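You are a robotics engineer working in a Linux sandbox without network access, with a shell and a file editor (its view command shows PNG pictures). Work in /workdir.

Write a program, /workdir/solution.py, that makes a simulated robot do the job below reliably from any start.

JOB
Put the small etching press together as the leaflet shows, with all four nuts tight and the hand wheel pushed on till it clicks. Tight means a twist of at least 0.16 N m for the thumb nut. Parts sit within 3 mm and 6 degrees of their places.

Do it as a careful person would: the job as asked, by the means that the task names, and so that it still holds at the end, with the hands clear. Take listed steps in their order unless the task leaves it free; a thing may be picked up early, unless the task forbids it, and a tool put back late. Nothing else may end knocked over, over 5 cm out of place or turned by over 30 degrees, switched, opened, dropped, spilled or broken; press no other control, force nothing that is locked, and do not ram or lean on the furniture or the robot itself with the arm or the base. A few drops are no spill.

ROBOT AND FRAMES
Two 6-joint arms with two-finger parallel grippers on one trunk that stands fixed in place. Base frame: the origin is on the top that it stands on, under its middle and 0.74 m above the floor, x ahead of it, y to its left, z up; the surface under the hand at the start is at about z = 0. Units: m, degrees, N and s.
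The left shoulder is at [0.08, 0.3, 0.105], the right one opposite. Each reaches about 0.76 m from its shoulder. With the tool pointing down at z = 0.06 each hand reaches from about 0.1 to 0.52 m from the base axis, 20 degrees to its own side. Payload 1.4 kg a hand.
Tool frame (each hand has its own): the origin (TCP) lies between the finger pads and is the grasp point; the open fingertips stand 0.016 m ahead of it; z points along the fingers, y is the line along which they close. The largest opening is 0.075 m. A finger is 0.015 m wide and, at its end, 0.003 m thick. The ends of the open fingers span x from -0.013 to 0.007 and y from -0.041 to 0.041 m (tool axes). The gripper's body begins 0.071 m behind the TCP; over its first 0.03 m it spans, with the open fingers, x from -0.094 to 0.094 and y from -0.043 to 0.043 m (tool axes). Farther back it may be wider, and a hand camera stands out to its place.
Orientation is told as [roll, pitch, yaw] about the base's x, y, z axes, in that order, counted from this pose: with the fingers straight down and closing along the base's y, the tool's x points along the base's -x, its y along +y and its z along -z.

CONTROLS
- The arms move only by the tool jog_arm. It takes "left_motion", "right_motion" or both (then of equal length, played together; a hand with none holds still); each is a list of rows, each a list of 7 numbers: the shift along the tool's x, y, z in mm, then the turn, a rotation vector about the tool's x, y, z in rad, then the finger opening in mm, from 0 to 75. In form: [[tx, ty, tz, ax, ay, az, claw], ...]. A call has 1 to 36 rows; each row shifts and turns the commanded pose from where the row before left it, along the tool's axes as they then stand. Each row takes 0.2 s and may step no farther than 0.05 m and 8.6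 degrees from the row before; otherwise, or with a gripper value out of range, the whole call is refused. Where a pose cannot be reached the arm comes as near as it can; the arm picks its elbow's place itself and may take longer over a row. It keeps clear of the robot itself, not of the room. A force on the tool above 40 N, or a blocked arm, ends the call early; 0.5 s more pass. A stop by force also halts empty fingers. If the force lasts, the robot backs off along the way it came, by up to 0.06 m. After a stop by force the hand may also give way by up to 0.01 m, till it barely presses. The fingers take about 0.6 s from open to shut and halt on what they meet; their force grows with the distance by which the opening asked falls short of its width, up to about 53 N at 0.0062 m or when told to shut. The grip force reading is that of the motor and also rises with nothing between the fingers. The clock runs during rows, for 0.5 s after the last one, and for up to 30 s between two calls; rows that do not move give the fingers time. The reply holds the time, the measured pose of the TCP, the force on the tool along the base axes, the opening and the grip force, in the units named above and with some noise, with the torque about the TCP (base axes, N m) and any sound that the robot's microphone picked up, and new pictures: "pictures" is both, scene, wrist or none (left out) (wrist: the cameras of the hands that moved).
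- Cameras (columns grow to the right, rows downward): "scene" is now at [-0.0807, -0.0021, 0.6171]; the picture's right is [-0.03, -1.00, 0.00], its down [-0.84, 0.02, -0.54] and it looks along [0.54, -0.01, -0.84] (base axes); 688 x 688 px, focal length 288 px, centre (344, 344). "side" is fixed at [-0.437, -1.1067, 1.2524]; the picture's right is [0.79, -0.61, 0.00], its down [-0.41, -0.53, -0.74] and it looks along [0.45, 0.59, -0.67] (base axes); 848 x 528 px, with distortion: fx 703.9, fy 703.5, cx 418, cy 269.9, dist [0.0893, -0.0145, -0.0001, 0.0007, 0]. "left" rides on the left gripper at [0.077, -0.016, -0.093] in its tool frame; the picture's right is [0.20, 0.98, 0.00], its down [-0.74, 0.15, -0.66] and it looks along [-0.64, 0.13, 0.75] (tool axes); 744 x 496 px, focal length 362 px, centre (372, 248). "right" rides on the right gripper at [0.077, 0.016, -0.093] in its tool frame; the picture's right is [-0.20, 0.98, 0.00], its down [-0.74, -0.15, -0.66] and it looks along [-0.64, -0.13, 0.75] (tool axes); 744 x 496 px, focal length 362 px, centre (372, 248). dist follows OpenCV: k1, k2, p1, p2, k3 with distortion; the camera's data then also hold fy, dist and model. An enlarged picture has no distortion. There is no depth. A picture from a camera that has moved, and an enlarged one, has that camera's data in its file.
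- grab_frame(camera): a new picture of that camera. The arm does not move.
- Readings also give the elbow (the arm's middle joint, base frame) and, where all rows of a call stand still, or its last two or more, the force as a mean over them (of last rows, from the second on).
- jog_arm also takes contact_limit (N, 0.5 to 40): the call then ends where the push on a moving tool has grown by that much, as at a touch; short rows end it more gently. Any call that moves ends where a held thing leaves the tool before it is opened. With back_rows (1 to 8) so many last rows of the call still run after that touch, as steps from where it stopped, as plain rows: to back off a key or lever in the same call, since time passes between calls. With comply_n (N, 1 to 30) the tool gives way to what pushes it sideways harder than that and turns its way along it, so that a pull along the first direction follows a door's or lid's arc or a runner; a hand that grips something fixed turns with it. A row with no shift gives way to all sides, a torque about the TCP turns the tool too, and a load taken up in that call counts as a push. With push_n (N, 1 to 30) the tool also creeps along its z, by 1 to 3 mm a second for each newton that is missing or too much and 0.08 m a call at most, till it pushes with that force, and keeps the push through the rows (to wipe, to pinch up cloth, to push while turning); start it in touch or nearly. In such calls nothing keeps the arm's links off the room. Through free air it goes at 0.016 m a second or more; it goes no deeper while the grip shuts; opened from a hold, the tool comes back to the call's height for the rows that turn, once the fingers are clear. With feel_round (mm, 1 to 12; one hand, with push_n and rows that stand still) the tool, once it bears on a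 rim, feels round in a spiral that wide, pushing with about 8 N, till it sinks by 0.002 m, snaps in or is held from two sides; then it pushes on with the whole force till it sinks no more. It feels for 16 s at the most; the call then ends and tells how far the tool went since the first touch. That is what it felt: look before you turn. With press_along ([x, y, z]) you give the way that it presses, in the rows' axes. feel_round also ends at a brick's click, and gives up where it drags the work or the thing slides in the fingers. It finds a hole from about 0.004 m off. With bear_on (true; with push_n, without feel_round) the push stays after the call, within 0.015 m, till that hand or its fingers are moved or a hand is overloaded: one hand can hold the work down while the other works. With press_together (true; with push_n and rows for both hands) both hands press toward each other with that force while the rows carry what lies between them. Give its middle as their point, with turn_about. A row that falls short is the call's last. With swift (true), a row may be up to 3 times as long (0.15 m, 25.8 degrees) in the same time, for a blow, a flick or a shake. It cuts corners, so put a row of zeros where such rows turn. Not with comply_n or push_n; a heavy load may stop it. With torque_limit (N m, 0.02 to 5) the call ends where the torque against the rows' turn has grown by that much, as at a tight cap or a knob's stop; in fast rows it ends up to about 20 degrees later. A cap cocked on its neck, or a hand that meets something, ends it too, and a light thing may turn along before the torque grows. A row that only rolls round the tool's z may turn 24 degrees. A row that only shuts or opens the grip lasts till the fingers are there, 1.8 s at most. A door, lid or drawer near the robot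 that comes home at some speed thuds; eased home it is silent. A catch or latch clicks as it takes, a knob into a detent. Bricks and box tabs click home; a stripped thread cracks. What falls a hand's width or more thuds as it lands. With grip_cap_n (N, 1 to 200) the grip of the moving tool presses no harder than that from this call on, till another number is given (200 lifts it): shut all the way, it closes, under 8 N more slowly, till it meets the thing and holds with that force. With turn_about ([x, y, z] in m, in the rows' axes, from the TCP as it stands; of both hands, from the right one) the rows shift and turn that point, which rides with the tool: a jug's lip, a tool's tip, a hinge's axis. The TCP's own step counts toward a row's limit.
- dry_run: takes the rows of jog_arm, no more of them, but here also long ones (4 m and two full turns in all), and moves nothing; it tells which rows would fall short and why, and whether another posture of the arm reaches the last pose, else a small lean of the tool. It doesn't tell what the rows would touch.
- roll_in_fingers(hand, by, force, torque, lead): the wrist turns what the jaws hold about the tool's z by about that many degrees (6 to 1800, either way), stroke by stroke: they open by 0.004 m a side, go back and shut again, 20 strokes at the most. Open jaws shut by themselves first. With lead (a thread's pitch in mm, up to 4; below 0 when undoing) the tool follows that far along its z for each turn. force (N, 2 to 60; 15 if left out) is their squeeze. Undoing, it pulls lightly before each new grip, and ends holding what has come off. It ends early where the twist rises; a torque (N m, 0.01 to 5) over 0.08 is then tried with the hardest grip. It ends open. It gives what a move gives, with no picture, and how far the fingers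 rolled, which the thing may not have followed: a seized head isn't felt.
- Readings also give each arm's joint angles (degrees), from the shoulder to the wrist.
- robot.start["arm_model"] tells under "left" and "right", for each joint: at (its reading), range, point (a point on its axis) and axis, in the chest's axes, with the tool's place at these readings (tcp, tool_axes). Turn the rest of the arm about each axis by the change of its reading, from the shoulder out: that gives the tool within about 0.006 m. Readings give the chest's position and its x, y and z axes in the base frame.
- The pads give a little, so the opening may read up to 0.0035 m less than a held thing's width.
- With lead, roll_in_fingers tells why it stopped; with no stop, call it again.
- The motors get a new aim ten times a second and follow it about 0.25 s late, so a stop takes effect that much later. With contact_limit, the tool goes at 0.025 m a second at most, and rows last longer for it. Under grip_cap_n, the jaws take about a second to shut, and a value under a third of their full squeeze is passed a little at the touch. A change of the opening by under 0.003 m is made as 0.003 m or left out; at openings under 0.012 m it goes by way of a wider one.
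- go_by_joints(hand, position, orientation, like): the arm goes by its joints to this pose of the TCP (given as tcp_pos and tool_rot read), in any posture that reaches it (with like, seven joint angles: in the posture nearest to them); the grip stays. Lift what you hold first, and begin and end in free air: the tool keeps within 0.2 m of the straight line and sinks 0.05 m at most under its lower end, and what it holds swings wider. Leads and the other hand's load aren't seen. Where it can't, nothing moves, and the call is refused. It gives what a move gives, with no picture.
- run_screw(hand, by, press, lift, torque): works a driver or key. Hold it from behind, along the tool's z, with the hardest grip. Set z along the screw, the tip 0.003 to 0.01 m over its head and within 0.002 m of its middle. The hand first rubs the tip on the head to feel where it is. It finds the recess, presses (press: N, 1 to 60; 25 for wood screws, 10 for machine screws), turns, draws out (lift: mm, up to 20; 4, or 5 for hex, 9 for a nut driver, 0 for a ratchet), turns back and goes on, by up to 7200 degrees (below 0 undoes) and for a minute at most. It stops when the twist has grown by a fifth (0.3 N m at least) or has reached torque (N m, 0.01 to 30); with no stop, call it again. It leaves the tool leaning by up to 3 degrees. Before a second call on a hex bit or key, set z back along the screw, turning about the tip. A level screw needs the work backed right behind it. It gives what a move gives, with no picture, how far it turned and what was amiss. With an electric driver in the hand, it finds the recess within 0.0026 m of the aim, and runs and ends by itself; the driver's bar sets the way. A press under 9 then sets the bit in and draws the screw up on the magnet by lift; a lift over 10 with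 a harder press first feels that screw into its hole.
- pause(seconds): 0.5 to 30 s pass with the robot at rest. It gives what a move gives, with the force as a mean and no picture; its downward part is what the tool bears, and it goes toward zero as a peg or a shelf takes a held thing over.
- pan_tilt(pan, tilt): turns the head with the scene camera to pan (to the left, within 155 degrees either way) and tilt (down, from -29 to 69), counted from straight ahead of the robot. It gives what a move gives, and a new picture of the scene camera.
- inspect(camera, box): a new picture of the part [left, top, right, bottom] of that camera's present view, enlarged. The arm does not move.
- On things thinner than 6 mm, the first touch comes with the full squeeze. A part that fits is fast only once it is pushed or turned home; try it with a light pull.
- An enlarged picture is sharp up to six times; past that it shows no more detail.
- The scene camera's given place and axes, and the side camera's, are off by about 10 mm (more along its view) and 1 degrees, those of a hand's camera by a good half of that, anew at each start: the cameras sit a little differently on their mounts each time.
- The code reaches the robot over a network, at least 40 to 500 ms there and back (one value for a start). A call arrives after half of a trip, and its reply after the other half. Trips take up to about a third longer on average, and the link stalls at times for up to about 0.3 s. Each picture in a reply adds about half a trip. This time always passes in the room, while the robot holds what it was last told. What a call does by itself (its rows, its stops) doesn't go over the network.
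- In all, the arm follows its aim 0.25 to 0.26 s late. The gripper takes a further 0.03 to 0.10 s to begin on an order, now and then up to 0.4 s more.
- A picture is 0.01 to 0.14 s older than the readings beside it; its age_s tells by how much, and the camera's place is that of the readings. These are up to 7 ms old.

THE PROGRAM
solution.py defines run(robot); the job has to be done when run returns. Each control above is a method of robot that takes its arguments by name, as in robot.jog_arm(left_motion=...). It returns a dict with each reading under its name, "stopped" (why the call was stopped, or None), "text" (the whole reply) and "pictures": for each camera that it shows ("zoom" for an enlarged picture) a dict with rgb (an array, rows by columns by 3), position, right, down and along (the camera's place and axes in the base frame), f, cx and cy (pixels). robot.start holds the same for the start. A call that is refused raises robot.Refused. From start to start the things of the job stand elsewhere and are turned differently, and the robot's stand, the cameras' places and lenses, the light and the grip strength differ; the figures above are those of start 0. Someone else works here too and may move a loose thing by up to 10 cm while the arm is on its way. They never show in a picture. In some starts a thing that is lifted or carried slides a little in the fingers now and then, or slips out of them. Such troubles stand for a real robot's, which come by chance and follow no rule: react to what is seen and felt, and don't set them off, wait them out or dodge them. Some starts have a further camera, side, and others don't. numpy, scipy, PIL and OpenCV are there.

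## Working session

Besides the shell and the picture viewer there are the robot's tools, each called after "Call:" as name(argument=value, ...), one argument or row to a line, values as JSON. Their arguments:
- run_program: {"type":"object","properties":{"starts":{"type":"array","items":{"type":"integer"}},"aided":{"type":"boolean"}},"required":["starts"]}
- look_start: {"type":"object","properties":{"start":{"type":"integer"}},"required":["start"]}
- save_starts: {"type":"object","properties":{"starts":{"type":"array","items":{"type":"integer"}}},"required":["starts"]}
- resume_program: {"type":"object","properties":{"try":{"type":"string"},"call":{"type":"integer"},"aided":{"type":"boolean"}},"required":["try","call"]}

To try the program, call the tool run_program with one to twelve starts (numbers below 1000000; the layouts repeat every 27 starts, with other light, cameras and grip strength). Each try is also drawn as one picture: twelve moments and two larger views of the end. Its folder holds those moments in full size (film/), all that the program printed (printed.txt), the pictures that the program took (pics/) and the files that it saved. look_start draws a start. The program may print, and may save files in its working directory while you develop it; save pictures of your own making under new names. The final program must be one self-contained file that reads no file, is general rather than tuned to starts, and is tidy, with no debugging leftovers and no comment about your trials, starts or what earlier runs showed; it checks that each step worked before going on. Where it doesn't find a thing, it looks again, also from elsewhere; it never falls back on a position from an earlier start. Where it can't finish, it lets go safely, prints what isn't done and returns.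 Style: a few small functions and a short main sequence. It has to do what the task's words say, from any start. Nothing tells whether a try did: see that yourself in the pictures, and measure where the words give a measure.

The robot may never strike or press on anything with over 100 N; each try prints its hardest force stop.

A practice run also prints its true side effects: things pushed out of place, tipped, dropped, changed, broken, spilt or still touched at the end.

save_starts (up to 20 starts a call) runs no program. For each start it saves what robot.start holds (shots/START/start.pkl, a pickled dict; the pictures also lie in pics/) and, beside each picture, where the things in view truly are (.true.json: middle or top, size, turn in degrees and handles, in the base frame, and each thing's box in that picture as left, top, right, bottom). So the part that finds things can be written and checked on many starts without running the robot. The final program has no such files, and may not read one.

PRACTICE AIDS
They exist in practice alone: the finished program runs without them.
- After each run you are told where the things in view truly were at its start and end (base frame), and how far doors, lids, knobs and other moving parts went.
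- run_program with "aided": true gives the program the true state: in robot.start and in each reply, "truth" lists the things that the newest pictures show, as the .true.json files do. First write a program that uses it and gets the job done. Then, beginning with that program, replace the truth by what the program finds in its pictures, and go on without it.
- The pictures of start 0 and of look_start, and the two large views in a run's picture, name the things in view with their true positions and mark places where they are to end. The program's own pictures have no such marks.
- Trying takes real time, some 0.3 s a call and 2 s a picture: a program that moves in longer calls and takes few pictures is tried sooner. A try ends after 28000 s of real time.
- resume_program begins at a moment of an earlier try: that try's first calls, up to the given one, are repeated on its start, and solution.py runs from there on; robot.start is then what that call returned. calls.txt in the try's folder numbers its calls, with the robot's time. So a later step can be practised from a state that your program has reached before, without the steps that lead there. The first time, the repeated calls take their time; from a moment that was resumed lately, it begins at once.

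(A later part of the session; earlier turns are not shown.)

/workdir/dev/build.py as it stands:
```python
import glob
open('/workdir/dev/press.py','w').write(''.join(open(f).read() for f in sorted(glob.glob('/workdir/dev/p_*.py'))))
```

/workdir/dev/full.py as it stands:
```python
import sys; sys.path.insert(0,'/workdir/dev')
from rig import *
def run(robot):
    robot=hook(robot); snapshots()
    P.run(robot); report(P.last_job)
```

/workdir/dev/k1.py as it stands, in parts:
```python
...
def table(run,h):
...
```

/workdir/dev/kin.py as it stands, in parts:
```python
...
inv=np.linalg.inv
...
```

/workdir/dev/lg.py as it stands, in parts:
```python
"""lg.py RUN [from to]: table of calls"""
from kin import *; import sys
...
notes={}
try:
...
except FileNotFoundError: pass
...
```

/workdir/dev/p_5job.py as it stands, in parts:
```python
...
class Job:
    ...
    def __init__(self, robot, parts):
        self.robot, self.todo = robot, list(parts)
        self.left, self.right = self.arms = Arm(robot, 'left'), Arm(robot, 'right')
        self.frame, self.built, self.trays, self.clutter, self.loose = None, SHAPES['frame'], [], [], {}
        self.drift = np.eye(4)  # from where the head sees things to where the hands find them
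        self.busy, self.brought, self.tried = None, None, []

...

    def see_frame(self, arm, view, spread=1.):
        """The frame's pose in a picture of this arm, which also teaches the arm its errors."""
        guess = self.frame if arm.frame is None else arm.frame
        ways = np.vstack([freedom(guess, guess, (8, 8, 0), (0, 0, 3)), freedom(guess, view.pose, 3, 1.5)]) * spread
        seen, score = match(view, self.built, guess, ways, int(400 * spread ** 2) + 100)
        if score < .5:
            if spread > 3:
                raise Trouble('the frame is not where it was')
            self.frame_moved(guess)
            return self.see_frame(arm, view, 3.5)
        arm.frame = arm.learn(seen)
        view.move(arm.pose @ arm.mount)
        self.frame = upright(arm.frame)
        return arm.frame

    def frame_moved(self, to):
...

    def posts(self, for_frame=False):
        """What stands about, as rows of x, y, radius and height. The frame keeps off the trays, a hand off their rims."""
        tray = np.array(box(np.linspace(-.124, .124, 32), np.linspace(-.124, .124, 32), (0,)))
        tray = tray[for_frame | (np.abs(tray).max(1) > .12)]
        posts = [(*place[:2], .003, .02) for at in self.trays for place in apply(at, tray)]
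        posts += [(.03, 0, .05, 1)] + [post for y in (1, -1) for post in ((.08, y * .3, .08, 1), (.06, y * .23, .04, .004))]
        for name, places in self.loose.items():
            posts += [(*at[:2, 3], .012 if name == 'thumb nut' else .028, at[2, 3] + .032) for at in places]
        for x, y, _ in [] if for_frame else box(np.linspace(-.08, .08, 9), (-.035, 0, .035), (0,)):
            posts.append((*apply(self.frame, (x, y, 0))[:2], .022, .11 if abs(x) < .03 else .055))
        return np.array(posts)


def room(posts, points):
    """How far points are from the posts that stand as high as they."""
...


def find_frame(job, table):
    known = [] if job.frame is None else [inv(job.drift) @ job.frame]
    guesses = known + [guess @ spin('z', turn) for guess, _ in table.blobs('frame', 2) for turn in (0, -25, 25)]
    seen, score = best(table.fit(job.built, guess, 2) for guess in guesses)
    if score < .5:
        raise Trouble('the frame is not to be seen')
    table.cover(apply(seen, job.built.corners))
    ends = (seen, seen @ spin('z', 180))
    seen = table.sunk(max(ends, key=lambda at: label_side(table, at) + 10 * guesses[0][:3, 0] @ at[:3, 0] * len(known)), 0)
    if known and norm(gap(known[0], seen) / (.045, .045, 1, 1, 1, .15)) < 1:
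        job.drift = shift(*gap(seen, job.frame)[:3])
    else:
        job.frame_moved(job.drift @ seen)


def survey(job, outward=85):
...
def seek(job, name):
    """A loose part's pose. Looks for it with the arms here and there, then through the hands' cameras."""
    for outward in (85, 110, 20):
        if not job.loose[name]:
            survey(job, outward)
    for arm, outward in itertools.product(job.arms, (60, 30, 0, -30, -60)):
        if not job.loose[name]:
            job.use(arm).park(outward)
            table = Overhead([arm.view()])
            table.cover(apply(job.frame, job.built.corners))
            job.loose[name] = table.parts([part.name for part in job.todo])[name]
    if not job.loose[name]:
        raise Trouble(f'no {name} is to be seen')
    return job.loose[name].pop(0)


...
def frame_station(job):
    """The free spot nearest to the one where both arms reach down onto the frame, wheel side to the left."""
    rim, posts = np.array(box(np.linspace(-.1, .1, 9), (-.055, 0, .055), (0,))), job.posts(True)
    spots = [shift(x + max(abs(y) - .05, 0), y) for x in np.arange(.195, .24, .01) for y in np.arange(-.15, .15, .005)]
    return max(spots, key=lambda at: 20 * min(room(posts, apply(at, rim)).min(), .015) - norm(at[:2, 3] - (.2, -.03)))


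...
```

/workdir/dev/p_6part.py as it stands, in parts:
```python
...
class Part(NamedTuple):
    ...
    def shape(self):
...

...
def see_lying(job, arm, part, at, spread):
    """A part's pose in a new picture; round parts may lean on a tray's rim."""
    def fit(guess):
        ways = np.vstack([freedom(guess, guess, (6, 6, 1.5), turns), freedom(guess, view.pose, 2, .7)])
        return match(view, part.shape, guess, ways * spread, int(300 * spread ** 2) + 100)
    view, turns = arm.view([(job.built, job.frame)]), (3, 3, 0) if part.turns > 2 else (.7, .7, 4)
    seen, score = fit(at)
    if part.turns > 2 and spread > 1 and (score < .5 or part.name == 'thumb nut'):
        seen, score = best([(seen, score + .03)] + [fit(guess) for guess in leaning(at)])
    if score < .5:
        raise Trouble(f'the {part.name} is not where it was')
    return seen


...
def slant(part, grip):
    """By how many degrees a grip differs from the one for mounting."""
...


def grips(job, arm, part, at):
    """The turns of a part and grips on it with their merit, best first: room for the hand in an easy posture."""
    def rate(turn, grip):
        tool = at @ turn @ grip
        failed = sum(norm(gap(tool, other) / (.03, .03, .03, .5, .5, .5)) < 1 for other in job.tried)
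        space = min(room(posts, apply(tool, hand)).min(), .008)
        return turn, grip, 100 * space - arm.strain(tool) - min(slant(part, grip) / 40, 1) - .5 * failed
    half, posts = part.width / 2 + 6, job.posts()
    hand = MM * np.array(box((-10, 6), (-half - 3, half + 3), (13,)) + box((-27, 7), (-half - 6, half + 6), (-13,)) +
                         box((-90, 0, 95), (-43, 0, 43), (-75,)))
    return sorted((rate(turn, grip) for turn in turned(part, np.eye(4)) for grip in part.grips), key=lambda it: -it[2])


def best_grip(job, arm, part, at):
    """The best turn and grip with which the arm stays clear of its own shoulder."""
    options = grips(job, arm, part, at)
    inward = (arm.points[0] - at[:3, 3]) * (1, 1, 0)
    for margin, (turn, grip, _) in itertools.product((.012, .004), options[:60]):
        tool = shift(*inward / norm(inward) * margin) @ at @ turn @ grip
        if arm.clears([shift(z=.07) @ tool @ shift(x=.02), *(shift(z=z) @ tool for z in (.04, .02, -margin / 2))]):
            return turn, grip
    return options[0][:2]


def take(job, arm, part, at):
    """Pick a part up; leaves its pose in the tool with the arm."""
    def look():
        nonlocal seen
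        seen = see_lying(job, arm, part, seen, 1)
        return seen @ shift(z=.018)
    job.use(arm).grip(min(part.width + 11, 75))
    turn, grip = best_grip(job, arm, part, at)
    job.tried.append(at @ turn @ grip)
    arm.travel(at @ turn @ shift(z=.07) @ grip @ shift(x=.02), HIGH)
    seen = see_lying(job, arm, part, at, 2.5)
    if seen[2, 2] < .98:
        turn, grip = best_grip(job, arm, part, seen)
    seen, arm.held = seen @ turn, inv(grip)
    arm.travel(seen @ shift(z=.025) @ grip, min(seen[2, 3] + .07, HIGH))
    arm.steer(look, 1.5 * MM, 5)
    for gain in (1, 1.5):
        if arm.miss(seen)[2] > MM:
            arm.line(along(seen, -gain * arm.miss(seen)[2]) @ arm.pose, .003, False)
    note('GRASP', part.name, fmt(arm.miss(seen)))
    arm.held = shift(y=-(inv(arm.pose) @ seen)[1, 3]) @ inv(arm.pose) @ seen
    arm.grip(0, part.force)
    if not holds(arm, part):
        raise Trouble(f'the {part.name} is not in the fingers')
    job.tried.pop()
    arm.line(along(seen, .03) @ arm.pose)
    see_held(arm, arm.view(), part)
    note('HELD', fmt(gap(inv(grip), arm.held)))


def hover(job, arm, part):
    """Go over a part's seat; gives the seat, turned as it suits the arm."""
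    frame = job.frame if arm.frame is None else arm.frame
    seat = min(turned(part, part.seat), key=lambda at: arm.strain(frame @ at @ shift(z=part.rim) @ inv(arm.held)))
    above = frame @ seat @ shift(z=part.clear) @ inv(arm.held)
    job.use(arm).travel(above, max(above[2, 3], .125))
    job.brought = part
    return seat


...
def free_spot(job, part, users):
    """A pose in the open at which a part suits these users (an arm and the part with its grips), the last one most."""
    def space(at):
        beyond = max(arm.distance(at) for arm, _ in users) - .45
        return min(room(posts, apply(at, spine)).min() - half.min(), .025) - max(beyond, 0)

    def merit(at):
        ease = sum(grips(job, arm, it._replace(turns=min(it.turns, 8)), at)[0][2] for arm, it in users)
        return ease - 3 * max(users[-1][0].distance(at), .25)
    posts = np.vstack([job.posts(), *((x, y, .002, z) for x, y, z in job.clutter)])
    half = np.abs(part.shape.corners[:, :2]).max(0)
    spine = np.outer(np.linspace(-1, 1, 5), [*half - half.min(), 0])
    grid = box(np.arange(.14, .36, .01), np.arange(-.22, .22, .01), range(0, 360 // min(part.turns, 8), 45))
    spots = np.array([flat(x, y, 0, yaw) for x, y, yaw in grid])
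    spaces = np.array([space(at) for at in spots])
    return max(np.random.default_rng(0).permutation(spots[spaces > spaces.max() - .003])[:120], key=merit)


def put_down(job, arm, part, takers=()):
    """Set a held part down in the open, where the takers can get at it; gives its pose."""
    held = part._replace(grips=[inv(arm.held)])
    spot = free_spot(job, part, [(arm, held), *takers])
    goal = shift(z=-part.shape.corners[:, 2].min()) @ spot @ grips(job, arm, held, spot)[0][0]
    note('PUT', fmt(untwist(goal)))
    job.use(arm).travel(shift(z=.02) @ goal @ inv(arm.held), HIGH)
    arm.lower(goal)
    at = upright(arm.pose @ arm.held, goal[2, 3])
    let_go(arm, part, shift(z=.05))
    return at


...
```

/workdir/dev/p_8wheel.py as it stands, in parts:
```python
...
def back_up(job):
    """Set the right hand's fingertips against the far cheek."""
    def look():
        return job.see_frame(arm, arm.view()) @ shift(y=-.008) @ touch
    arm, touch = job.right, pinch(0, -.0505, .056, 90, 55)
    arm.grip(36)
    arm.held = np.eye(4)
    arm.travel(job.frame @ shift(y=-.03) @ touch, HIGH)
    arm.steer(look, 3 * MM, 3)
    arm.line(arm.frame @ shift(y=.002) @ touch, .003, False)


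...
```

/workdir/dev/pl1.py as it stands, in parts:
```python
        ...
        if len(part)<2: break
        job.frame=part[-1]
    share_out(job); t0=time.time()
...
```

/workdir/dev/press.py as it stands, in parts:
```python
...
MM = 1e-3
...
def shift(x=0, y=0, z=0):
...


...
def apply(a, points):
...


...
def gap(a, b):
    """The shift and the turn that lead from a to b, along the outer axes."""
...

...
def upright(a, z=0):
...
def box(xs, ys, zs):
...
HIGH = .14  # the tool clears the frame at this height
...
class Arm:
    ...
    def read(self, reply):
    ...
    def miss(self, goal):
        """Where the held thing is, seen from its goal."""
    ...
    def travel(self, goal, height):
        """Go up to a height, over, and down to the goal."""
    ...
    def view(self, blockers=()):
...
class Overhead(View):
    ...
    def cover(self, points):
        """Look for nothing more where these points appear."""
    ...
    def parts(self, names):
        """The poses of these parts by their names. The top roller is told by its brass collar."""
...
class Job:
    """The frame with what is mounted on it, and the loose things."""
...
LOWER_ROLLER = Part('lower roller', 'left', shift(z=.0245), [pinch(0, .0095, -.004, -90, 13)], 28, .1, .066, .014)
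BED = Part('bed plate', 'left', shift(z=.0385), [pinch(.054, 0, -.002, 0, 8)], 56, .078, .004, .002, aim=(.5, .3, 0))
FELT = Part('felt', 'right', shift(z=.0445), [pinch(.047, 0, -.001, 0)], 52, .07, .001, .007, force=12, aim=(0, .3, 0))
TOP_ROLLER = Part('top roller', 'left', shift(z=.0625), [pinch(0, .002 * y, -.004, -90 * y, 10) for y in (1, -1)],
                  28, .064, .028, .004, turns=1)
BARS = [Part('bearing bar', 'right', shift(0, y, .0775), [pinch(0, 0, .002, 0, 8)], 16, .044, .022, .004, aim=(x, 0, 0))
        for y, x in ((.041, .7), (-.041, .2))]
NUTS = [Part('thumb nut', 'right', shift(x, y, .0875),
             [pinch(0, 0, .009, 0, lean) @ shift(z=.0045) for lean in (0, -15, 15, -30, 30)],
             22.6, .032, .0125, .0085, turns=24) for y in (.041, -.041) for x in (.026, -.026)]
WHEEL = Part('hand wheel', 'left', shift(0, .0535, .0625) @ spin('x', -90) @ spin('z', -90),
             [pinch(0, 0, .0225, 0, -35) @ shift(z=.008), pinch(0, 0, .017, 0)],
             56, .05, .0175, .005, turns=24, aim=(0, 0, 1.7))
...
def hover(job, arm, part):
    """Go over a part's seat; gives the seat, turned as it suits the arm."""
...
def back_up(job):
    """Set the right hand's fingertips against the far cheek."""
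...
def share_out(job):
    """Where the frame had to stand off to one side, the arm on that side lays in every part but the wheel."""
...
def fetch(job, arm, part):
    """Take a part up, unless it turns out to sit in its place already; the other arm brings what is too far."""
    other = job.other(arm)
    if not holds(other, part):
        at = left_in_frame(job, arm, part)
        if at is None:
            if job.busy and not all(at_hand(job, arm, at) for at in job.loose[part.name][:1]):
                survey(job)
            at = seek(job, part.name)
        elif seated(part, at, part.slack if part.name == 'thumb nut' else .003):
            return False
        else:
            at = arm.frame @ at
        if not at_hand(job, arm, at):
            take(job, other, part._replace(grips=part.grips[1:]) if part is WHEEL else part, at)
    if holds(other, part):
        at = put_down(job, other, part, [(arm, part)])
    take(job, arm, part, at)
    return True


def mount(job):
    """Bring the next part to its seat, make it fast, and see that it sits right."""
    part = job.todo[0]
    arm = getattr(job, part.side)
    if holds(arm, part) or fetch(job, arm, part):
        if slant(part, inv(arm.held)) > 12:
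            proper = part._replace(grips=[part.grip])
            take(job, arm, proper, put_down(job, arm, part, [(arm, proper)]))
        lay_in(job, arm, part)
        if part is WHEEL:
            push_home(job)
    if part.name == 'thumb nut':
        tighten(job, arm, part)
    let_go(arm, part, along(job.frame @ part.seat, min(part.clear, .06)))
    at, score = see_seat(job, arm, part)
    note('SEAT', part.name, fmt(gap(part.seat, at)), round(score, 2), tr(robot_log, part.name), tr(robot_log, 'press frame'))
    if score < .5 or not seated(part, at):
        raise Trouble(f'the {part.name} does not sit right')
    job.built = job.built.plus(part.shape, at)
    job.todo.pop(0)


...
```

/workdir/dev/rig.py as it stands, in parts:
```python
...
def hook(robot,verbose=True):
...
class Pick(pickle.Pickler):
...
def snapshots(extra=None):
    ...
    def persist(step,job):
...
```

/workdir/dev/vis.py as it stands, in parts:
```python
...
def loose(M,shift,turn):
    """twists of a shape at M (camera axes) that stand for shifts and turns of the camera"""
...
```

```bash
cd /workdir/dev; python3 lg.py 34.43 214 235 | cut -c1-170; for r in 28.2 28.5 28.6 28.7 28.8 28.9 30.59 30.63 30.64 30.65 30.66 30.67 32.81 32.82 32.84 32.85 32.87 32.88 34.41 34.42 34.43 34.46; do echo -n "$r "; Q=1 python3 lg.py $r 0 3000 | grep -A1 -E "GRASP felt" | tail -2 | cut -c9-60 | tr '\n' ' '; Q=1 python3 lg.py $r 0 3000 | grep -E "LOW felt" | awk '{printf "%s ",$6}'; echo; done
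```

```text
214 jog_ l 4 [324.5, 147.8, 138.3] [1.1, -4.2, 0.8] F [-2.5, 1.7, -4.1] M 0.0 w 63.2 0   
    214    follow miss [-0.7 0.3 -1.1 | 0.1 -0.0 -0.1] dq [ 0.07 -0.18  0.47 -0.29  0.1  -0.06] bias [ 0.   0.  -0.3  0.2  0.   0. ]
215 go_b l 0 [323.1, 147.9, 138.6] [1.2, -3.9, 0.7] F [-2.3, 1.9, -4.7] M 0.03 w 63.2 0   
216 jog_ l 20 [304.4, -55.0, 136.8] [3.4, -7.3, -89.6] F [-8.0, 13.1, -7.5] M 0.11 w 63.2 0   
    216    follow miss [-1.0 0.2 1.4 | -0.3 0.5 0.2] dq [-0.12  0.04 -0.46  0.48 -0.52  0.23] bias [ 0.1 -0.  -0.  -0.1  0.3 -0.1]
217 jog_ l 5 [306.0, -57.6, 96.6] [1.0, -3.0, -89.5] F [-5.9, 9.1, -2.3] M 0.05 w 63.2 0   
    217    follow miss [-0.5 -2.7 1.9 | -0.5 -0.4 -0.4] dq [ 0.27 -0.23 -0.05 -0.38  0.04 -0.14] bias [ 0.1  0.1 -0.  -0.1  0.3 -0.1]
    218 match felt 1.00 moved [-4.5 2.6 4.4 | -0.5 -0.0 -0.8]
219 jog_ l 4 [299.8, -71.5, 85.1] [0.5, -2.5, -90.0] F [-7.1, 14.4, -5.2] M -0.09 w 63.2 0   
    219    follow miss [-1.0 0.3 0.4 | 0.4 -0.1 -0.1] dq [ 0.18  0.24 -0.5   0.55  0.25  0.05] bias [-0.  -0.   0.3 -0.1  0.3 -0.1]
220 jog_ l 4 [304.4, -72.5, 58.1] [-0.9, -0.6, -89.3] F [-7.3, 9.3, -2.6] M -0.05 w 63.2 0   
    220    follow miss [1.0 -1.9 2.6 | -0.6 -0.5 0.0] dq [ 0.07 -0.34 -0.02 -0.42  0.17  0.07] bias [-0.   0.2  0.3 -0.1  0.3 -0.1]
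    221 match felt 1.00 moved [-0.7 -1.2 -0.4 | -0.0 0.0 -0.1]
    221 STEER [1.5 2.4 7.2 | 2.3 -3.2 -0.1]
222 jog_ l 10 [301.3, -70.7, 47.5] [-1.2, 1.0, -89.7] F [1.5, 0.2, 4.0] M -0.1 w 63.2 0   
    222    follow miss [0.7 2.4 -1.2 | 0.3 -0.4 0.1] dq [-0.05 -0.84  1.89 -1.03  0.47 -0.02] bias [-0.   0.7 -0.4  0.5  0.  -0.1]
    223 match felt 1.00 moved [0.6 0.8 -0.1 | 0.0 -0.1 -0.0]
    223 STEER [-1.2 0.6 -2.7 | 1.7 -1.9 -0.1]
224 jog_ l 11 [300.6, -70.4, 46.6] [-1.8, 1.4, -89.8] F [1.4, 2.0, 2.0] M -0.05 w 63.2 0   
    224    follow miss [-0.7 1.8 -2.0 | 0.5 0.3 -0.0] dq [-0.03  0.08  0.36  0.13  0.03 -0.06] bias [ 0.   0.6 -0.6  0.4  0.  -0.1]
    225 match felt 1.00 moved [-0.0 -0.4 0.1 | -0.2 0.1 -0.1]
    225 STEER [-1.9 -0.4 -3.3 | 1.1 -1.3 -0.1]
226 jog_ l 10 [301.3, -71.5, 44.5] [-1.8, 1.5, -89.8] F [0.5, 0.5, 3.2] M -0.03 w 63.2 0   
    226    follow miss [0.1 1.0 -4.5 | 0.8 0.1 0.0] dq [ 0.03  0.79 -0.35  0.3   0.28  0.05] bias [-0.   0.2 -0.4  0.2 -0.2 -0.1]
    227 match felt 1.00 moved [-0.2 0.4 0.1 | 0.0 0.0 0.1]
    227 STEER [-0.4 0.6 -5.6 | 1.2 -1.2 -0.3]
228 jog_ l 10 [301.6, -73.2, 51.3] [-1.6, 0.5, -90.1] F [-1.2, 4.2, 1.5] M -0.06 w 63.2 0   
    228    follow miss [0.3 -1.3 2.8 | -0.3 -0.1 -0.4] dq [ 0.05  0.12 -0.9   0.48 -0.08 -0.39] bias [-0.   0.1  0.1 -0.  -0.1  0.1]
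    229 match felt 1.00 moved [0.2 -1.3 2.5 | -0.3 -0.2 -0.2]
    229 STEER [0.5 1.0 -1.6 | 1.2 -1.9 -0.4]
230 jog_ l 9 [300.2, -73.9, 51.7] [-1.5, 0.5, -89.8] F [1.0, -0.1, 3.2] M -0.07 w 63.2 0   
    230    follow miss [-1.3 -1.0 0.3 | 0.1 0.1 0.1] dq [ 0.19  0.33 -0.68  0.44  0.01  0.25] bias [-0.1 -0.1  0.5 -0.3 -0.1 -0. ]
    231 match felt 1.00 moved [-0.7 0.5 -2.4 | 0.2 0.1 0.1]
232 jog_ l 9 [299.2, -72.4, 27.3] [-1.8, 0.9, -89.7] F [6.7, -12.2, 2.9] M -0.07 w 63.2 0   
    232    follow miss [-1.1 1.9 -6.5 | 0.5 0.3 0.1] dq [-0.    0.06  1.44 -0.88  0.01  0.09] bias [-0.1 -0.1  0.5 -0.3 -0.1 -0. ]
    232 GRASP felt [-0.2 -1.6 -6.0 | 1.1 -1.6 -0.1]
233 jog_ l 1 [298.8, -72.5, 26.6] [-1.9, 0.9, -89.7] F [1.5, -3.0, 0.0] M -0.01 w 51.5 12   
234 jog_ l 6 [295.3, -65.3, 45.0] [-2.7, 2.5, -89.8] F [5.1, -7.6, -0.6] M -0.06 w 51.5 13   
    234    follow miss [-3.3 6.7 -12.2 | 2.3 1.2 -0.0] dq [-0.03  0.8   1.61  0.18  0.11 -0.05] bias [-0.1 -0.6 -0.2 -0.4 -0.1 -0. ]
    235 match felt 1.00 moved [1.0 1.1 0.2 | 0.1 -0.2 -1.2]
    235 HELD [0.7 1.0 -6.3 | 0.9 1.7 1.1]
28.2 GRASP felt [1.2 0.7 0.8 | 0.2 -0.5 -0.1]    follow miss [2.5 0.6 0.7 | 0.2 -0.5 -0.0] dq [-0. 1.3 1.2 
28.5 GRASP felt [-0.6 -0.3 -0.8 | -0.7 0.1 -0.0]    follow miss [2.2 -0.2 0.7 | 0.2 -0.4 -0.0] dq [-0 3.6 
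28.6 GRASP felt [-0.7 1.2 0.1 | -0.2 0.0 -0.1]    follow miss [3.4 1.6 0.4 | 0.4 -0.6 0.1] dq [-0.0 2.9 
28.7 GRASP felt [0.4 -0.4 0.2 | -0.4 -0.0 0.1]    follow miss [1.9 0.6 1.4 | 0.4 -0.5 -0.0] dq [-0. 2.8 
28.8 GRASP felt [0.8 1.2 -1.2 | 0.1 0.3 -0.1]    follow miss [2.0 -0.1 -1.4 | 0.4 -0.4 -0.2] dq [- 4.2 
28.9 GRASP felt [0.0 -0.5 -0.3 | -0.7 0.4 0.1]    follow miss [0.5 -0.1 -0.3 | -0.1 0.3 -0.0] dq [- 4.1 
30.59 GRASP felt [0.3 0.2 -0.4 | 0.1 -0.3 0.0]    follow miss [1.2 -1.2 0.6 | 0.3 -0.5 -0.2] dq [-0 3.0 
30.63 GRASP felt [0.9 0.7 1.0 | -0.2 0.2 0.3]    follow miss [0.6 -0.4 1.2 | -0.1 0.2 -0.0] dq [-0 1.8 1.6 
30.64 GRASP felt [0.6 -0.0 0.2 | -0.5 -0.1 0.2]    follow miss [2.6 0.5 0.5 | 0.0 -0.2 -0.0] dq [-0. 3.1 
30.65 GRASP felt [-0.2 -0.0 -0.6 | 0.2 -0.1 -0.1]    follow miss [1.4 -1.3 2.8 | 0.1 -0.7 -0.2] dq [-0 2.4 
30.66 GRASP felt [-0.1 0.6 0.2 | -0.5 0.0 -0.2]    follow miss [2.4 1.0 -1.2 | 0.0 -0.2 -0.0] dq [-0 2.6 
30.67 GRASP felt [-0.3 0.3 0.6 | -0.3 0.0 -0.2]    follow miss [1.5 0.3 1.2 | 0.3 -0.6 -0.0] dq [-0. 1.3 
32.81 GRASP felt [0.3 -0.5 0.6 | -0.4 -0.1 0.0]    follow miss [-0.4 -0.7 -1.5 | -0.3 0.3 0.0] dq [- 1.2 
32.82 GRASP felt [2.2 0.3 0.1 | 0.2 -0.2 0.1]    follow miss [0.8 0.6 0.4 | 0.1 -0.2 0.0] dq [ 0.0 1.5 
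32.84 GRASP felt [0.4 -0.7 2.7 | 0.1 -0.2 0.2]    follow miss [-0.2 0.8 1.3 | 0.1 0.0 -0.1] dq [ 0. -0.5 -0.7 
32.85 GRASP felt [-0.4 0.2 -0.6 | 0.2 -0.1 -0.0]    follow miss [-0.7 -0.4 1.3 | -0.1 -0.2 0.0] dq [- 3.1 
32.87 GRASP felt [0.8 1.4 0.0 | -0.2 -0.1 0.1]    follow miss [2.3 0.6 0.5 | 0.4 -0.6 0.1] dq [-0.1 2.6 
32.88 GRASP felt [1.6 -0.4 0.2 | -0.1 -0.4 0.5]    follow miss [1.2 -0.0 1.1 | 0.4 -0.5 -0.0] dq [-0 2.9 
34.41 GRASP felt [0.6 0.7 0.6 | -0.3 -0.3 -0.0]    follow miss [1.0 -0.6 -1.4 | -0.2 0.1 -0.0] dq [- 3.1 
34.42 GRASP felt [2.3 0.3 -2.7 | 0.3 -0.9 0.2]    follow miss [1.1 -1.8 -3.8 | -0.0 -0.1 0.1] dq [- 3.6 
34.43 GRASP felt [-0.2 -1.6 -6.0 | 1.1 -1.6 -0.1]    follow miss [-3.3 6.7 -12.2 | 2.3 1.2 -0.0] dq [- 7.3 6.4 7.1 6.7 
34.46 GRASP felt [-0.3 1.6 0.1 | 0.1 -0.1 -0.2]    follow miss [1.3 -0.5 1.7 | -0.2 -0.6 0.0] dq [-0 2.2 
```

```bash
cd /workdir/dev; python3 - <<'E'
import re
def sub(f,a,b,n=1):
    s=open(f).read(); assert s.count(a)>=1,(f,a); 
    if n==1: assert s.count(a)==1,(f,a,s.count(a))
    open(f,'w').write(s.replace(a,b))
f='p_5job.py'
sub(f,"""        self.drift = np.eye(4)  # from where the head sees things to where the hands find them
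""","""        self.drift = np.eye(4)  # from where the head sees things to where they are noted
        self.noted = None  # the frame's pose among the noted things
""")
sub(f,"""    def see_frame(self, arm, view, spread=1.):
        \"\"\"The frame's pose in a picture of this arm, which also teaches the arm its errors.\"\"\"
        guess = self.frame if arm.frame is None else arm.frame
""","""    def frame_for(self, arm):
        return self.frame if arm.frame is None else arm.frame

    def offset(self, arm):
        \"\"\"From where things are noted to where this arm finds them.\"\"\"
        return shift(*gap(self.noted, self.frame_for(arm))[:2])

    def see_frame(self, arm, view, spread=1.):
        \"\"\"The frame's pose in a picture of this arm, which also teaches the arm its errors.\"\"\"
        guess = self.frame_for(arm)
""")
sub(f,"apply(self.frame, (x, y, 0))[:2]","apply(self.noted, (x, y, 0))[:2]")
sub(f,"""        job.frame_moved(job.drift @ seen)
""","""        job.frame_moved(job.drift @ seen)
    job.noted = job.frame
""")
sub(f,"""            table.cover(apply(job.frame, job.built.corners))
            job.loose[name] = table.parts([part.name for part in job.todo])[name]
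""","""            table.cover(apply(job.frame_for(arm), job.built.corners))
            job.loose[name] = [inv(job.offset(arm)) @ at for at in table.parts([part.name for part in job.todo])[name]]
""")
sub(f,"""    spots = [shift(x + max(abs(y) - .05, 0), y) for x in np.arange(.195, .24, .01) for y in np.arange(-.15, .15, .005)]
    return max(spots, key=lambda at: 20 * min(room(posts, apply(at, rim)).min(), .015) - norm(at[:2, 3] - (.2, -.03)))
""","""    grid = box(np.arange(.21, .245, .01), np.arange(-.15, .15, .005), (0,))
    spots = [shift(x + max(y / 2, -y - .065, 0), y) for x, y, _ in grid]
    return max(spots, key=lambda at: 20 * min(room(posts, apply(at, rim)).min(), .015) - norm(at[:2, 3] - (.21, -.03)))
""")
f='p_6part.py'
sub(f,"arm.view([(job.built, job.frame)])","arm.view([(job.built, job.frame_for(arm))])")
sub(f,"""@ at @ turn @ grip
        if arm.clears""","""@ job.offset(arm) @ at @ turn @ grip
        if arm.clears""")
sub(f,"""    arm.travel(at @ turn @ shift(z=.07) @ grip @ shift(x=.02), HIGH)
    seen = see_lying(job, arm, part, at, 2.5)
    if seen[2, 2] < .98:
        turn, grip = best_grip(job, arm, part, seen)
""","""    arm.travel(job.offset(arm) @ at @ turn @ shift(z=.07) @ grip @ shift(x=.02), HIGH)
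    seen = see_lying(job, arm, part, job.offset(arm) @ at, 2.5)
    if seen[2, 2] < .98:
        turn, grip = best_grip(job, arm, part, inv(job.offset(arm)) @ seen)
""")
sub(f,"        if arm.miss(seen)[2] > MM:\n","        if not -3 * MM < arm.miss(seen)[2] < MM:\n")
sub(f,"    frame = job.frame if arm.frame is None else arm.frame\n","    frame = job.frame_for(arm)\n")
sub(f,"""    posts = np.vstack([job.posts(), *((x, y, .002, z) for x, y, z in job.clutter)])
""","""    posts = np.vstack([job.posts(), *((x, y, .002, z) for x, y, z in job.clutter)])
    posts[posts[:, 3] > .05, 2] += .015
""")
sub(f,"""    goal = shift(z=-part.shape.corners[:, 2].min()) @ spot @ grips(job, arm, held, spot)[0][0]
""","""    goal = job.offset(arm) @ shift(z=-part.shape.corners[:, 2].min()) @ spot @ grips(job, arm, held, spot)[0][0]
""")
sub(f,"""    at = upright(arm.pose @ arm.held, goal[2, 3])
""","""    at = inv(job.offset(arm)) @ upright(arm.pose @ arm.held, goal[2, 3])
""")
sub(f,'''def grips(job, arm, part, at):''','''def well_held(arm, part):
    """Whether a part sits straight enough in the fingers, and not so deep that they would land before it."""
    return slant(part, inv(arm.held)) < 12 and gap(part.grip, inv(arm.held))[2] > -4 * MM


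def grips(job, arm, part, at):''')
f='p_8wheel.py'
sub(f,"arm.travel(job.frame @ shift(y=-.03) @ touch, HIGH)","arm.travel(job.frame_for(arm) @ shift(y=-.03) @ touch, HIGH)")
sub(f,"            at = arm.frame @ at\n","            at = inv(job.offset(arm)) @ arm.frame @ at\n")
sub(f,"        if slant(part, inv(arm.held)) > 12:\n","        if not well_held(arm, part):\n")
E
python3 build.py; for r in 28.2 28.5 28.6 28.7 28.8 28.9 30.59 30.63 30.64 30.65 30.66 30.67 32.81 32.82 32.84 32.85 32.87 32.88 34.41 34.42 34.43 34.46; do Q=1 python3 lg.py $r 0 3000 | grep -E "GRASP|HELD" | awk -v r=$r '/GRASP/{n=$3" "$4} /HELD/{gsub(/\[/,""); if ($5<-2.5 || $5>4) print r,n,$0}' ; done
```

```text
30.66 bed plate     193 HELD 3.2 -0.8 -2.9 | 0.8 -0.3 -0.9]
32.81 bearing bar     288 HELD 0.6 -0.3 -2.6 | -0.6 0.5 0.3]
32.84 top roller     509 HELD 2.4 -0.0 -3.1 | 0.3 -0.7 -0.1]
32.84 thumb nut     808 HELD -1.6 0.1 6.1 | -0.3 -0.2 -0.2]
32.85 bed plate     124 HELD 1.9 -0.5 -3.5 | 0.2 0.5 -0.5]
34.42 felt [2.3     158 HELD 2.6 -0.4 -2.8 | 0.2 0.8 -0.5]
34.43 felt [-0.2     235 HELD 0.7 1.0 -6.3 | 0.9 1.7 1.1]
34.43 bearing bar     534 HELD 0.6 0.4 -2.7 | -0.2 0.1 0.1]
34.46 bed plate     265 HELD -0.5 -0.1 4.3 | 0.2 0.3 -0.2]
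34.46 bed plate     296 HELD -1.3 -0.1 4.3 | -0.3 -0.1 -0.0]
34.46 thumb nut     779 HELD 0.5 0.0 5.6 | -0.1 1.0 -0.4]Traceback (most recent call last):
  File "<stdin>", line 75, in <module>
  File "<stdin>", line 3, in sub
AssertionError: ('p_8wheel.py', '            at = arm.frame @ at\n')
```

```bash
cd /workdir/dev; cat > sub.py <<'E'
def sub(f,a,b):
    s=open(f).read(); assert s.count(a)==1,(f,a,s.count(a))
    open(f,'w').write(s.replace(a,b))
E
python3 - <<'E'
from sub import sub
f='p_9main.py'
sub(f,"            at = arm.frame @ at\n","            at = inv(job.offset(arm)) @ arm.frame @ at\n")
sub(f,"        if slant(part, inv(arm.held)) > 12:\n","        if not well_held(arm, part):\n")
E
python3 build.py; sed -i 's/        job.frame=part\[-1\]/        job.frame=job.noted=part[-1]/' pl1.py; time python3 pl1.py 28.2 28.5 28.6 28.7 28.8 28.9 30.59 30.63 30.64 30.65 30.66 30.67 32.81 32.82 32.84 32.85 34.41 34.42 34.43 34.46 33.17 33.18 2>&1 | tail -24
```

```text
28.2 [1, 1, 1, 2, 1, 4, 1] [427. -18.] 63 -> [210. -30.] ['r18/26', 'r10/10'] right nut False wheel [170. 130.] 0 0.79 2
28.5 [1, 1, 1, 2, 1, 4, 1] [354. -41.] 11 -> [210. -30.] ['r9/11', 'r3/3'] right nut False wheel [170. 130.] 0 0.79 2
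28.6 [1, 1, 1, 2, 1, 4, 1] [347. -15.] 97 -> [210. -30.] ['l26/26'] right nut False wheel [170. 130.] 0 0.79 1
28.7 [1, 1, 1, 2, 1, 4, 1] [387.   3.] -10 -> [210. -30.] ['l12/14', 'r3/3'] right nut False wheel [170. 130.] 0 0.79 1
28.8 [1, 1, 1, 2, 1, 4, 1] [354.  31.] -163 -> [210. -30.] ['l27/36', 'r11/11'] right nut False wheel [170. 130.] 0 0.79 1
28.9 [1, 1, 1, 2, 1, 4, 1] [372. -11.] -8 -> [210. -30.] ['r10/12', 'r3/3'] right nut False wheel [170. 130.] 0 0.79 2
30.59 [1, 1, 1, 2, 1, 4, 1] [365. -40.] 13 -> [210. -30.] ['r10/12', 'r3/3'] right nut False wheel [170. 130.] 0 0.79 1
30.63 [1, 1, 1, 2, 1, 4, 1] [355.  -3.] -7 -> [210. -30.] ['l9/11', 'r3/3'] right nut False wheel [170. 130.] 0 0.79 2
30.64 [1, 1, 1, 2, 1, 4, 1] [400.  44.] -67 -> [210. -20.] ['l17/28', 'l13/13'] right nut False wheel [190. 120.] 0 0.79 2
30.65 [1, 1, 1, 2, 1, 4, 1] [288.  79.] 61 -> [215.  10.] ['l21/21'] right nut False wheel [150. 140.] 0 0.77 0
30.66 [1, 1, 1, 2, 1, 4, 1] [385.  49.] -21 -> [210. -15.] ['l12/20', 'l9/9'] right nut False wheel [190. 120.] 0 0.77 2
30.67 [1, 1, 1, 2, 1, 4, 1] [359.  -1.] -2 -> [210. -30.] ['l10/12', 'r3/3'] right nut False wheel [170. 130.] 0 0.79 2
32.81 [1, 1, 1, 2, 1, 4, 1] [334.  45.] 37 -> [210. -20.] ['l21/21'] right nut False wheel [190. 120.] 0 0.79 2
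32.82 [1, 1, 1, 2, 1, 4, 1] [388.  20.] 20 -> [210. -30.] ['r12/14', 'r3/3'] right nut False wheel [160. 130.] 0 0.78 2
32.84 [1, 1, 1, 2, 1, 4, 1] [364.  35.] 163 -> [210. -30.] ['l10/37', 'r19/28', 'l11/11'] right nut False wheel [160. 130.] 0 0.78 2
32.85 [1, 1, 1, 2, 1, 4, 1] [345. -74.] -44 -> [210. -30.] ['r19/19'] right nut False wheel [170. 130.] 0 0.79 1
34.41 [1, 1, 1, 2, 1, 4, 1] [353.  61.] -78 -> [210. -10.] ['r27/27'] right nut False wheel [190. 120.] 0 0.77 1
34.42 [1, 1, 1, 2, 1, 4, 1] [242. 200.] 74 -> [275. 130.] ['l18/18'] left nut [250. -80.] wheel [ 260. -100.] 0 0.64 3
34.43 [1, 1, 1, 2, 1, 4, 1] [352. 160.] -170 -> [280. 140.] ['l6/35', 'l15/30', 'l14/17', 'l4/4'] left nut [140.  60.] wheel [150.  30.] 0 0.76 15
34.46 [1, 1, 1, 2, 1, 4, 1] [339. -67.] -81 -> [210. -30.] ['r23/23'] right nut False wheel [160. 130.] 0 0.78 1
33.17 [1, 1, 1, 2, 1, 4, 1] [352.  10.] 171 -> [210. -30.] ['l9/35', 'r20/27', 'r9/9'] right nut False wheel [170. 130.] 0 0.79 2
33.18 [1, 1, 1, 2, 1, 4, 1] [385. -22.] 78 -> [210. -30.] ['l25/25'] right nut False wheel [170. 130.] 0 0.79 1
real	2m48.206s
user	3m30.665s
sys	0m0.664s
```

```bash
cd /workdir/dev; python3 build.py; cp full.py ../solution.py; cat kin.py | sed -n 1,200p | grep -n -A28 "class Log"; python3 -m pyflakes press.py 2>&1 | head
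```

```text
40:class Log:
41-    def __init__(s,robot):
42-        s.r=robot; s.start=robot.start; s.Refused=robot.Refused; s.f=open('log.pkl','wb'); s.n=0; s.put('start',{},robot.start)
43-    def put(s,name,kw,r):
44-        os.makedirs('im',exist_ok=True)
45-        for k,v in r.get('pictures',{}).items(): cv2.imwrite(f'im/{s.n:04d}_{k}.jpg',v['rgb'][...,::-1],[cv2.IMWRITE_JPEG_QUALITY,96,cv2.IMWRITE_JPEG_SAMPLING_FACTOR,cv2.IMWRITE_JPEG_SAMPLING_FACTOR_444])
46-        r=dict(r); r['pictures']={k:{a:b for a,b in v.items() if a!='rgb'} for k,v in r.get('pictures',{}).items()}
47-        pickle.dump((s.n,name,kw,r),s.f); s.f.flush()
48-        if r.get('truth'): s.truth=r['truth']
49-    def __getattr__(s,name):
50-        def f(**kw):
51-            r=getattr(s.r,name)(**kw); s.n+=1; s.put(name,kw,r); return r
52-        return f
53-def load_log(d):
54-    out=[]
55-    with open(d+'/log.pkl','rb') as f:
56-        while True:
57-            try: out.append(pickle.load(f))
58-            except EOFError: return out
59-class Raw:
60-    """open-loop command tracking for experiments"""
61-    def __init__(s,robot,h):
62-        s.r=robot; s.h=h; s.K=Kin(pickle.load(open('/workdir/shots/0/start.pkl','rb')),h); s.cmd=read_pose(robot.start,h); s.claw=75; s.last=robot.start
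63-    def rows(s,G,step=0.02,ang=0.1):
64-        D=inv(s.cmd)@G; v=lg(D[:3,:3]); n=int(max(1,np.ceil(max(np.linalg.norm(D[:3,3])/step,np.linalg.norm(v)/ang))))
65-        out=[]; P=np.eye(4)
66-        for i in range(1,n+1):
67-            N=T(rv(v*i/n),D[:3,3]*i/n); d=inv(P)@N; P=N
68-            out.append([float(x) for x in np.r_[d[:3,3]*1e3,lg(d[:3,:3]),s.claw]])
python3.13: No module named pyflakes
```

```bash
cd /workdir/dev; cat > ../solution.py <<'E'
import sys; sys.path.insert(0,'/workdir/dev')
from rig import *
def run(robot):
    robot=hook(robot); snapshots()
    job = Job(robot, [LOWER_ROLLER, BED, FELT, TOP_ROLLER, *BARS, *NUTS, WHEEL])
    P.persist(wake,job); P.persist(place_frame,job); share_out(job)
    P.persist(mount,job)
    job.todo=[WHEEL]; fetch(job,job.left,WHEEL); print(well_held(job.left,WHEEL))
    hover(job,job.left,WHEEL); back_up(job)
    P.persist(clear_hands,job)
E
```

```text
(no output)
```

Call:
run_program(
  starts=[41],
  aided=true,
)

```text
start 41: the program ran to its end; ended at 426 s after 238 calls; force stops 0; side effects: none; picture: runs/036_start41/film.png
truly, at the start (base frame, m): press frame middle [0.361, 0.091, 0.05], turned 102.0 degrees; lower roller middle [0.328, 0.294, 0.019], turned -88.0 degrees; bed plate middle [0.445, 0.369, 0.016], turned -88.0 degrees; felt pad middle [0.295, -0.14, 0.015], turned -90.0 degrees; top roller middle [0.316, 0.369, 0.019], turned -88.0 degrees; bearing bar middle [0.375, -0.12, 0.016], turned -90.0 degrees; bearing bar middle [0.44, -0.12, 0.016], turned -90.0 degrees; thumb nut middle [0.41, -0.198, 0.012], turned 28.0 degrees; thumb nut middle [0.258, -0.334, 0.007], turned -159.0 degrees; thumb nut middle [0.463, -0.288, 0.012], turned -122.0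 degrees; thumb nut middle [0.378, -0.359, 0.007], turned 138.0 degrees; hand wheel middle [0.228, -0.261, 0.015], turned -46.0 degrees; roller tray middle [0.37, 0.366, 0.007], turned -88.0 degrees; fittings tray middle [0.365, -0.18, 0.008], turned -90.0 degrees; yellow t-shirt middle [0.603, -0.321, 0.032], its own corners (two of the hem, then the upper outer ends) [[0.524, -0.325, 0.001], [0.596, -0.317, 0.001], [0.652, -0.419, 0.001], [0.548, -0.244, 0.001]], the middle of its top edge [0.687, -0.343, 0.005], 21% lying open; press leaflet middle [0.62, 0.09, 0.133], turned -90.0 degrees
truly, at the end (base frame, m): press frame middle [0.186, -0.006, 0.05], turned -178.0 degrees; lower roller middle [0.186, -0.006, 0.025], turned -178.0 degrees; bed plate middle [0.445, 0.369, 0.016], turned -88.0 degrees; felt pad middle [0.295, -0.145, 0.015], turned -89.0 degrees; top roller middle [0.316, 0.369, 0.019], turned -88.0 degrees; bearing bar middle [0.374, -0.124, 0.016], turned -89.0 degrees; bearing bar middle [0.439, -0.123, 0.016], turned -89.0 degrees; thumb nut middle [0.411, -0.201, 0.012], turned 29.0 degrees; thumb nut middle [0.258, -0.334, 0.007], turned -159.0 degrees; thumb nut middle [0.466, -0.29, 0.012], turned -120.0 degrees; thumb nut middle [0.378, -0.359, 0.007], turned 138.0 degrees; hand wheel middle [0.166, 0.179, 0.015], turned -1.0 degrees; roller tray middle [0.37, 0.366, 0.007], turned -88.0 degrees
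True
```

```bash
cd /workdir/dev; cp full.py ../solution.py
```

```text
(no output)
```

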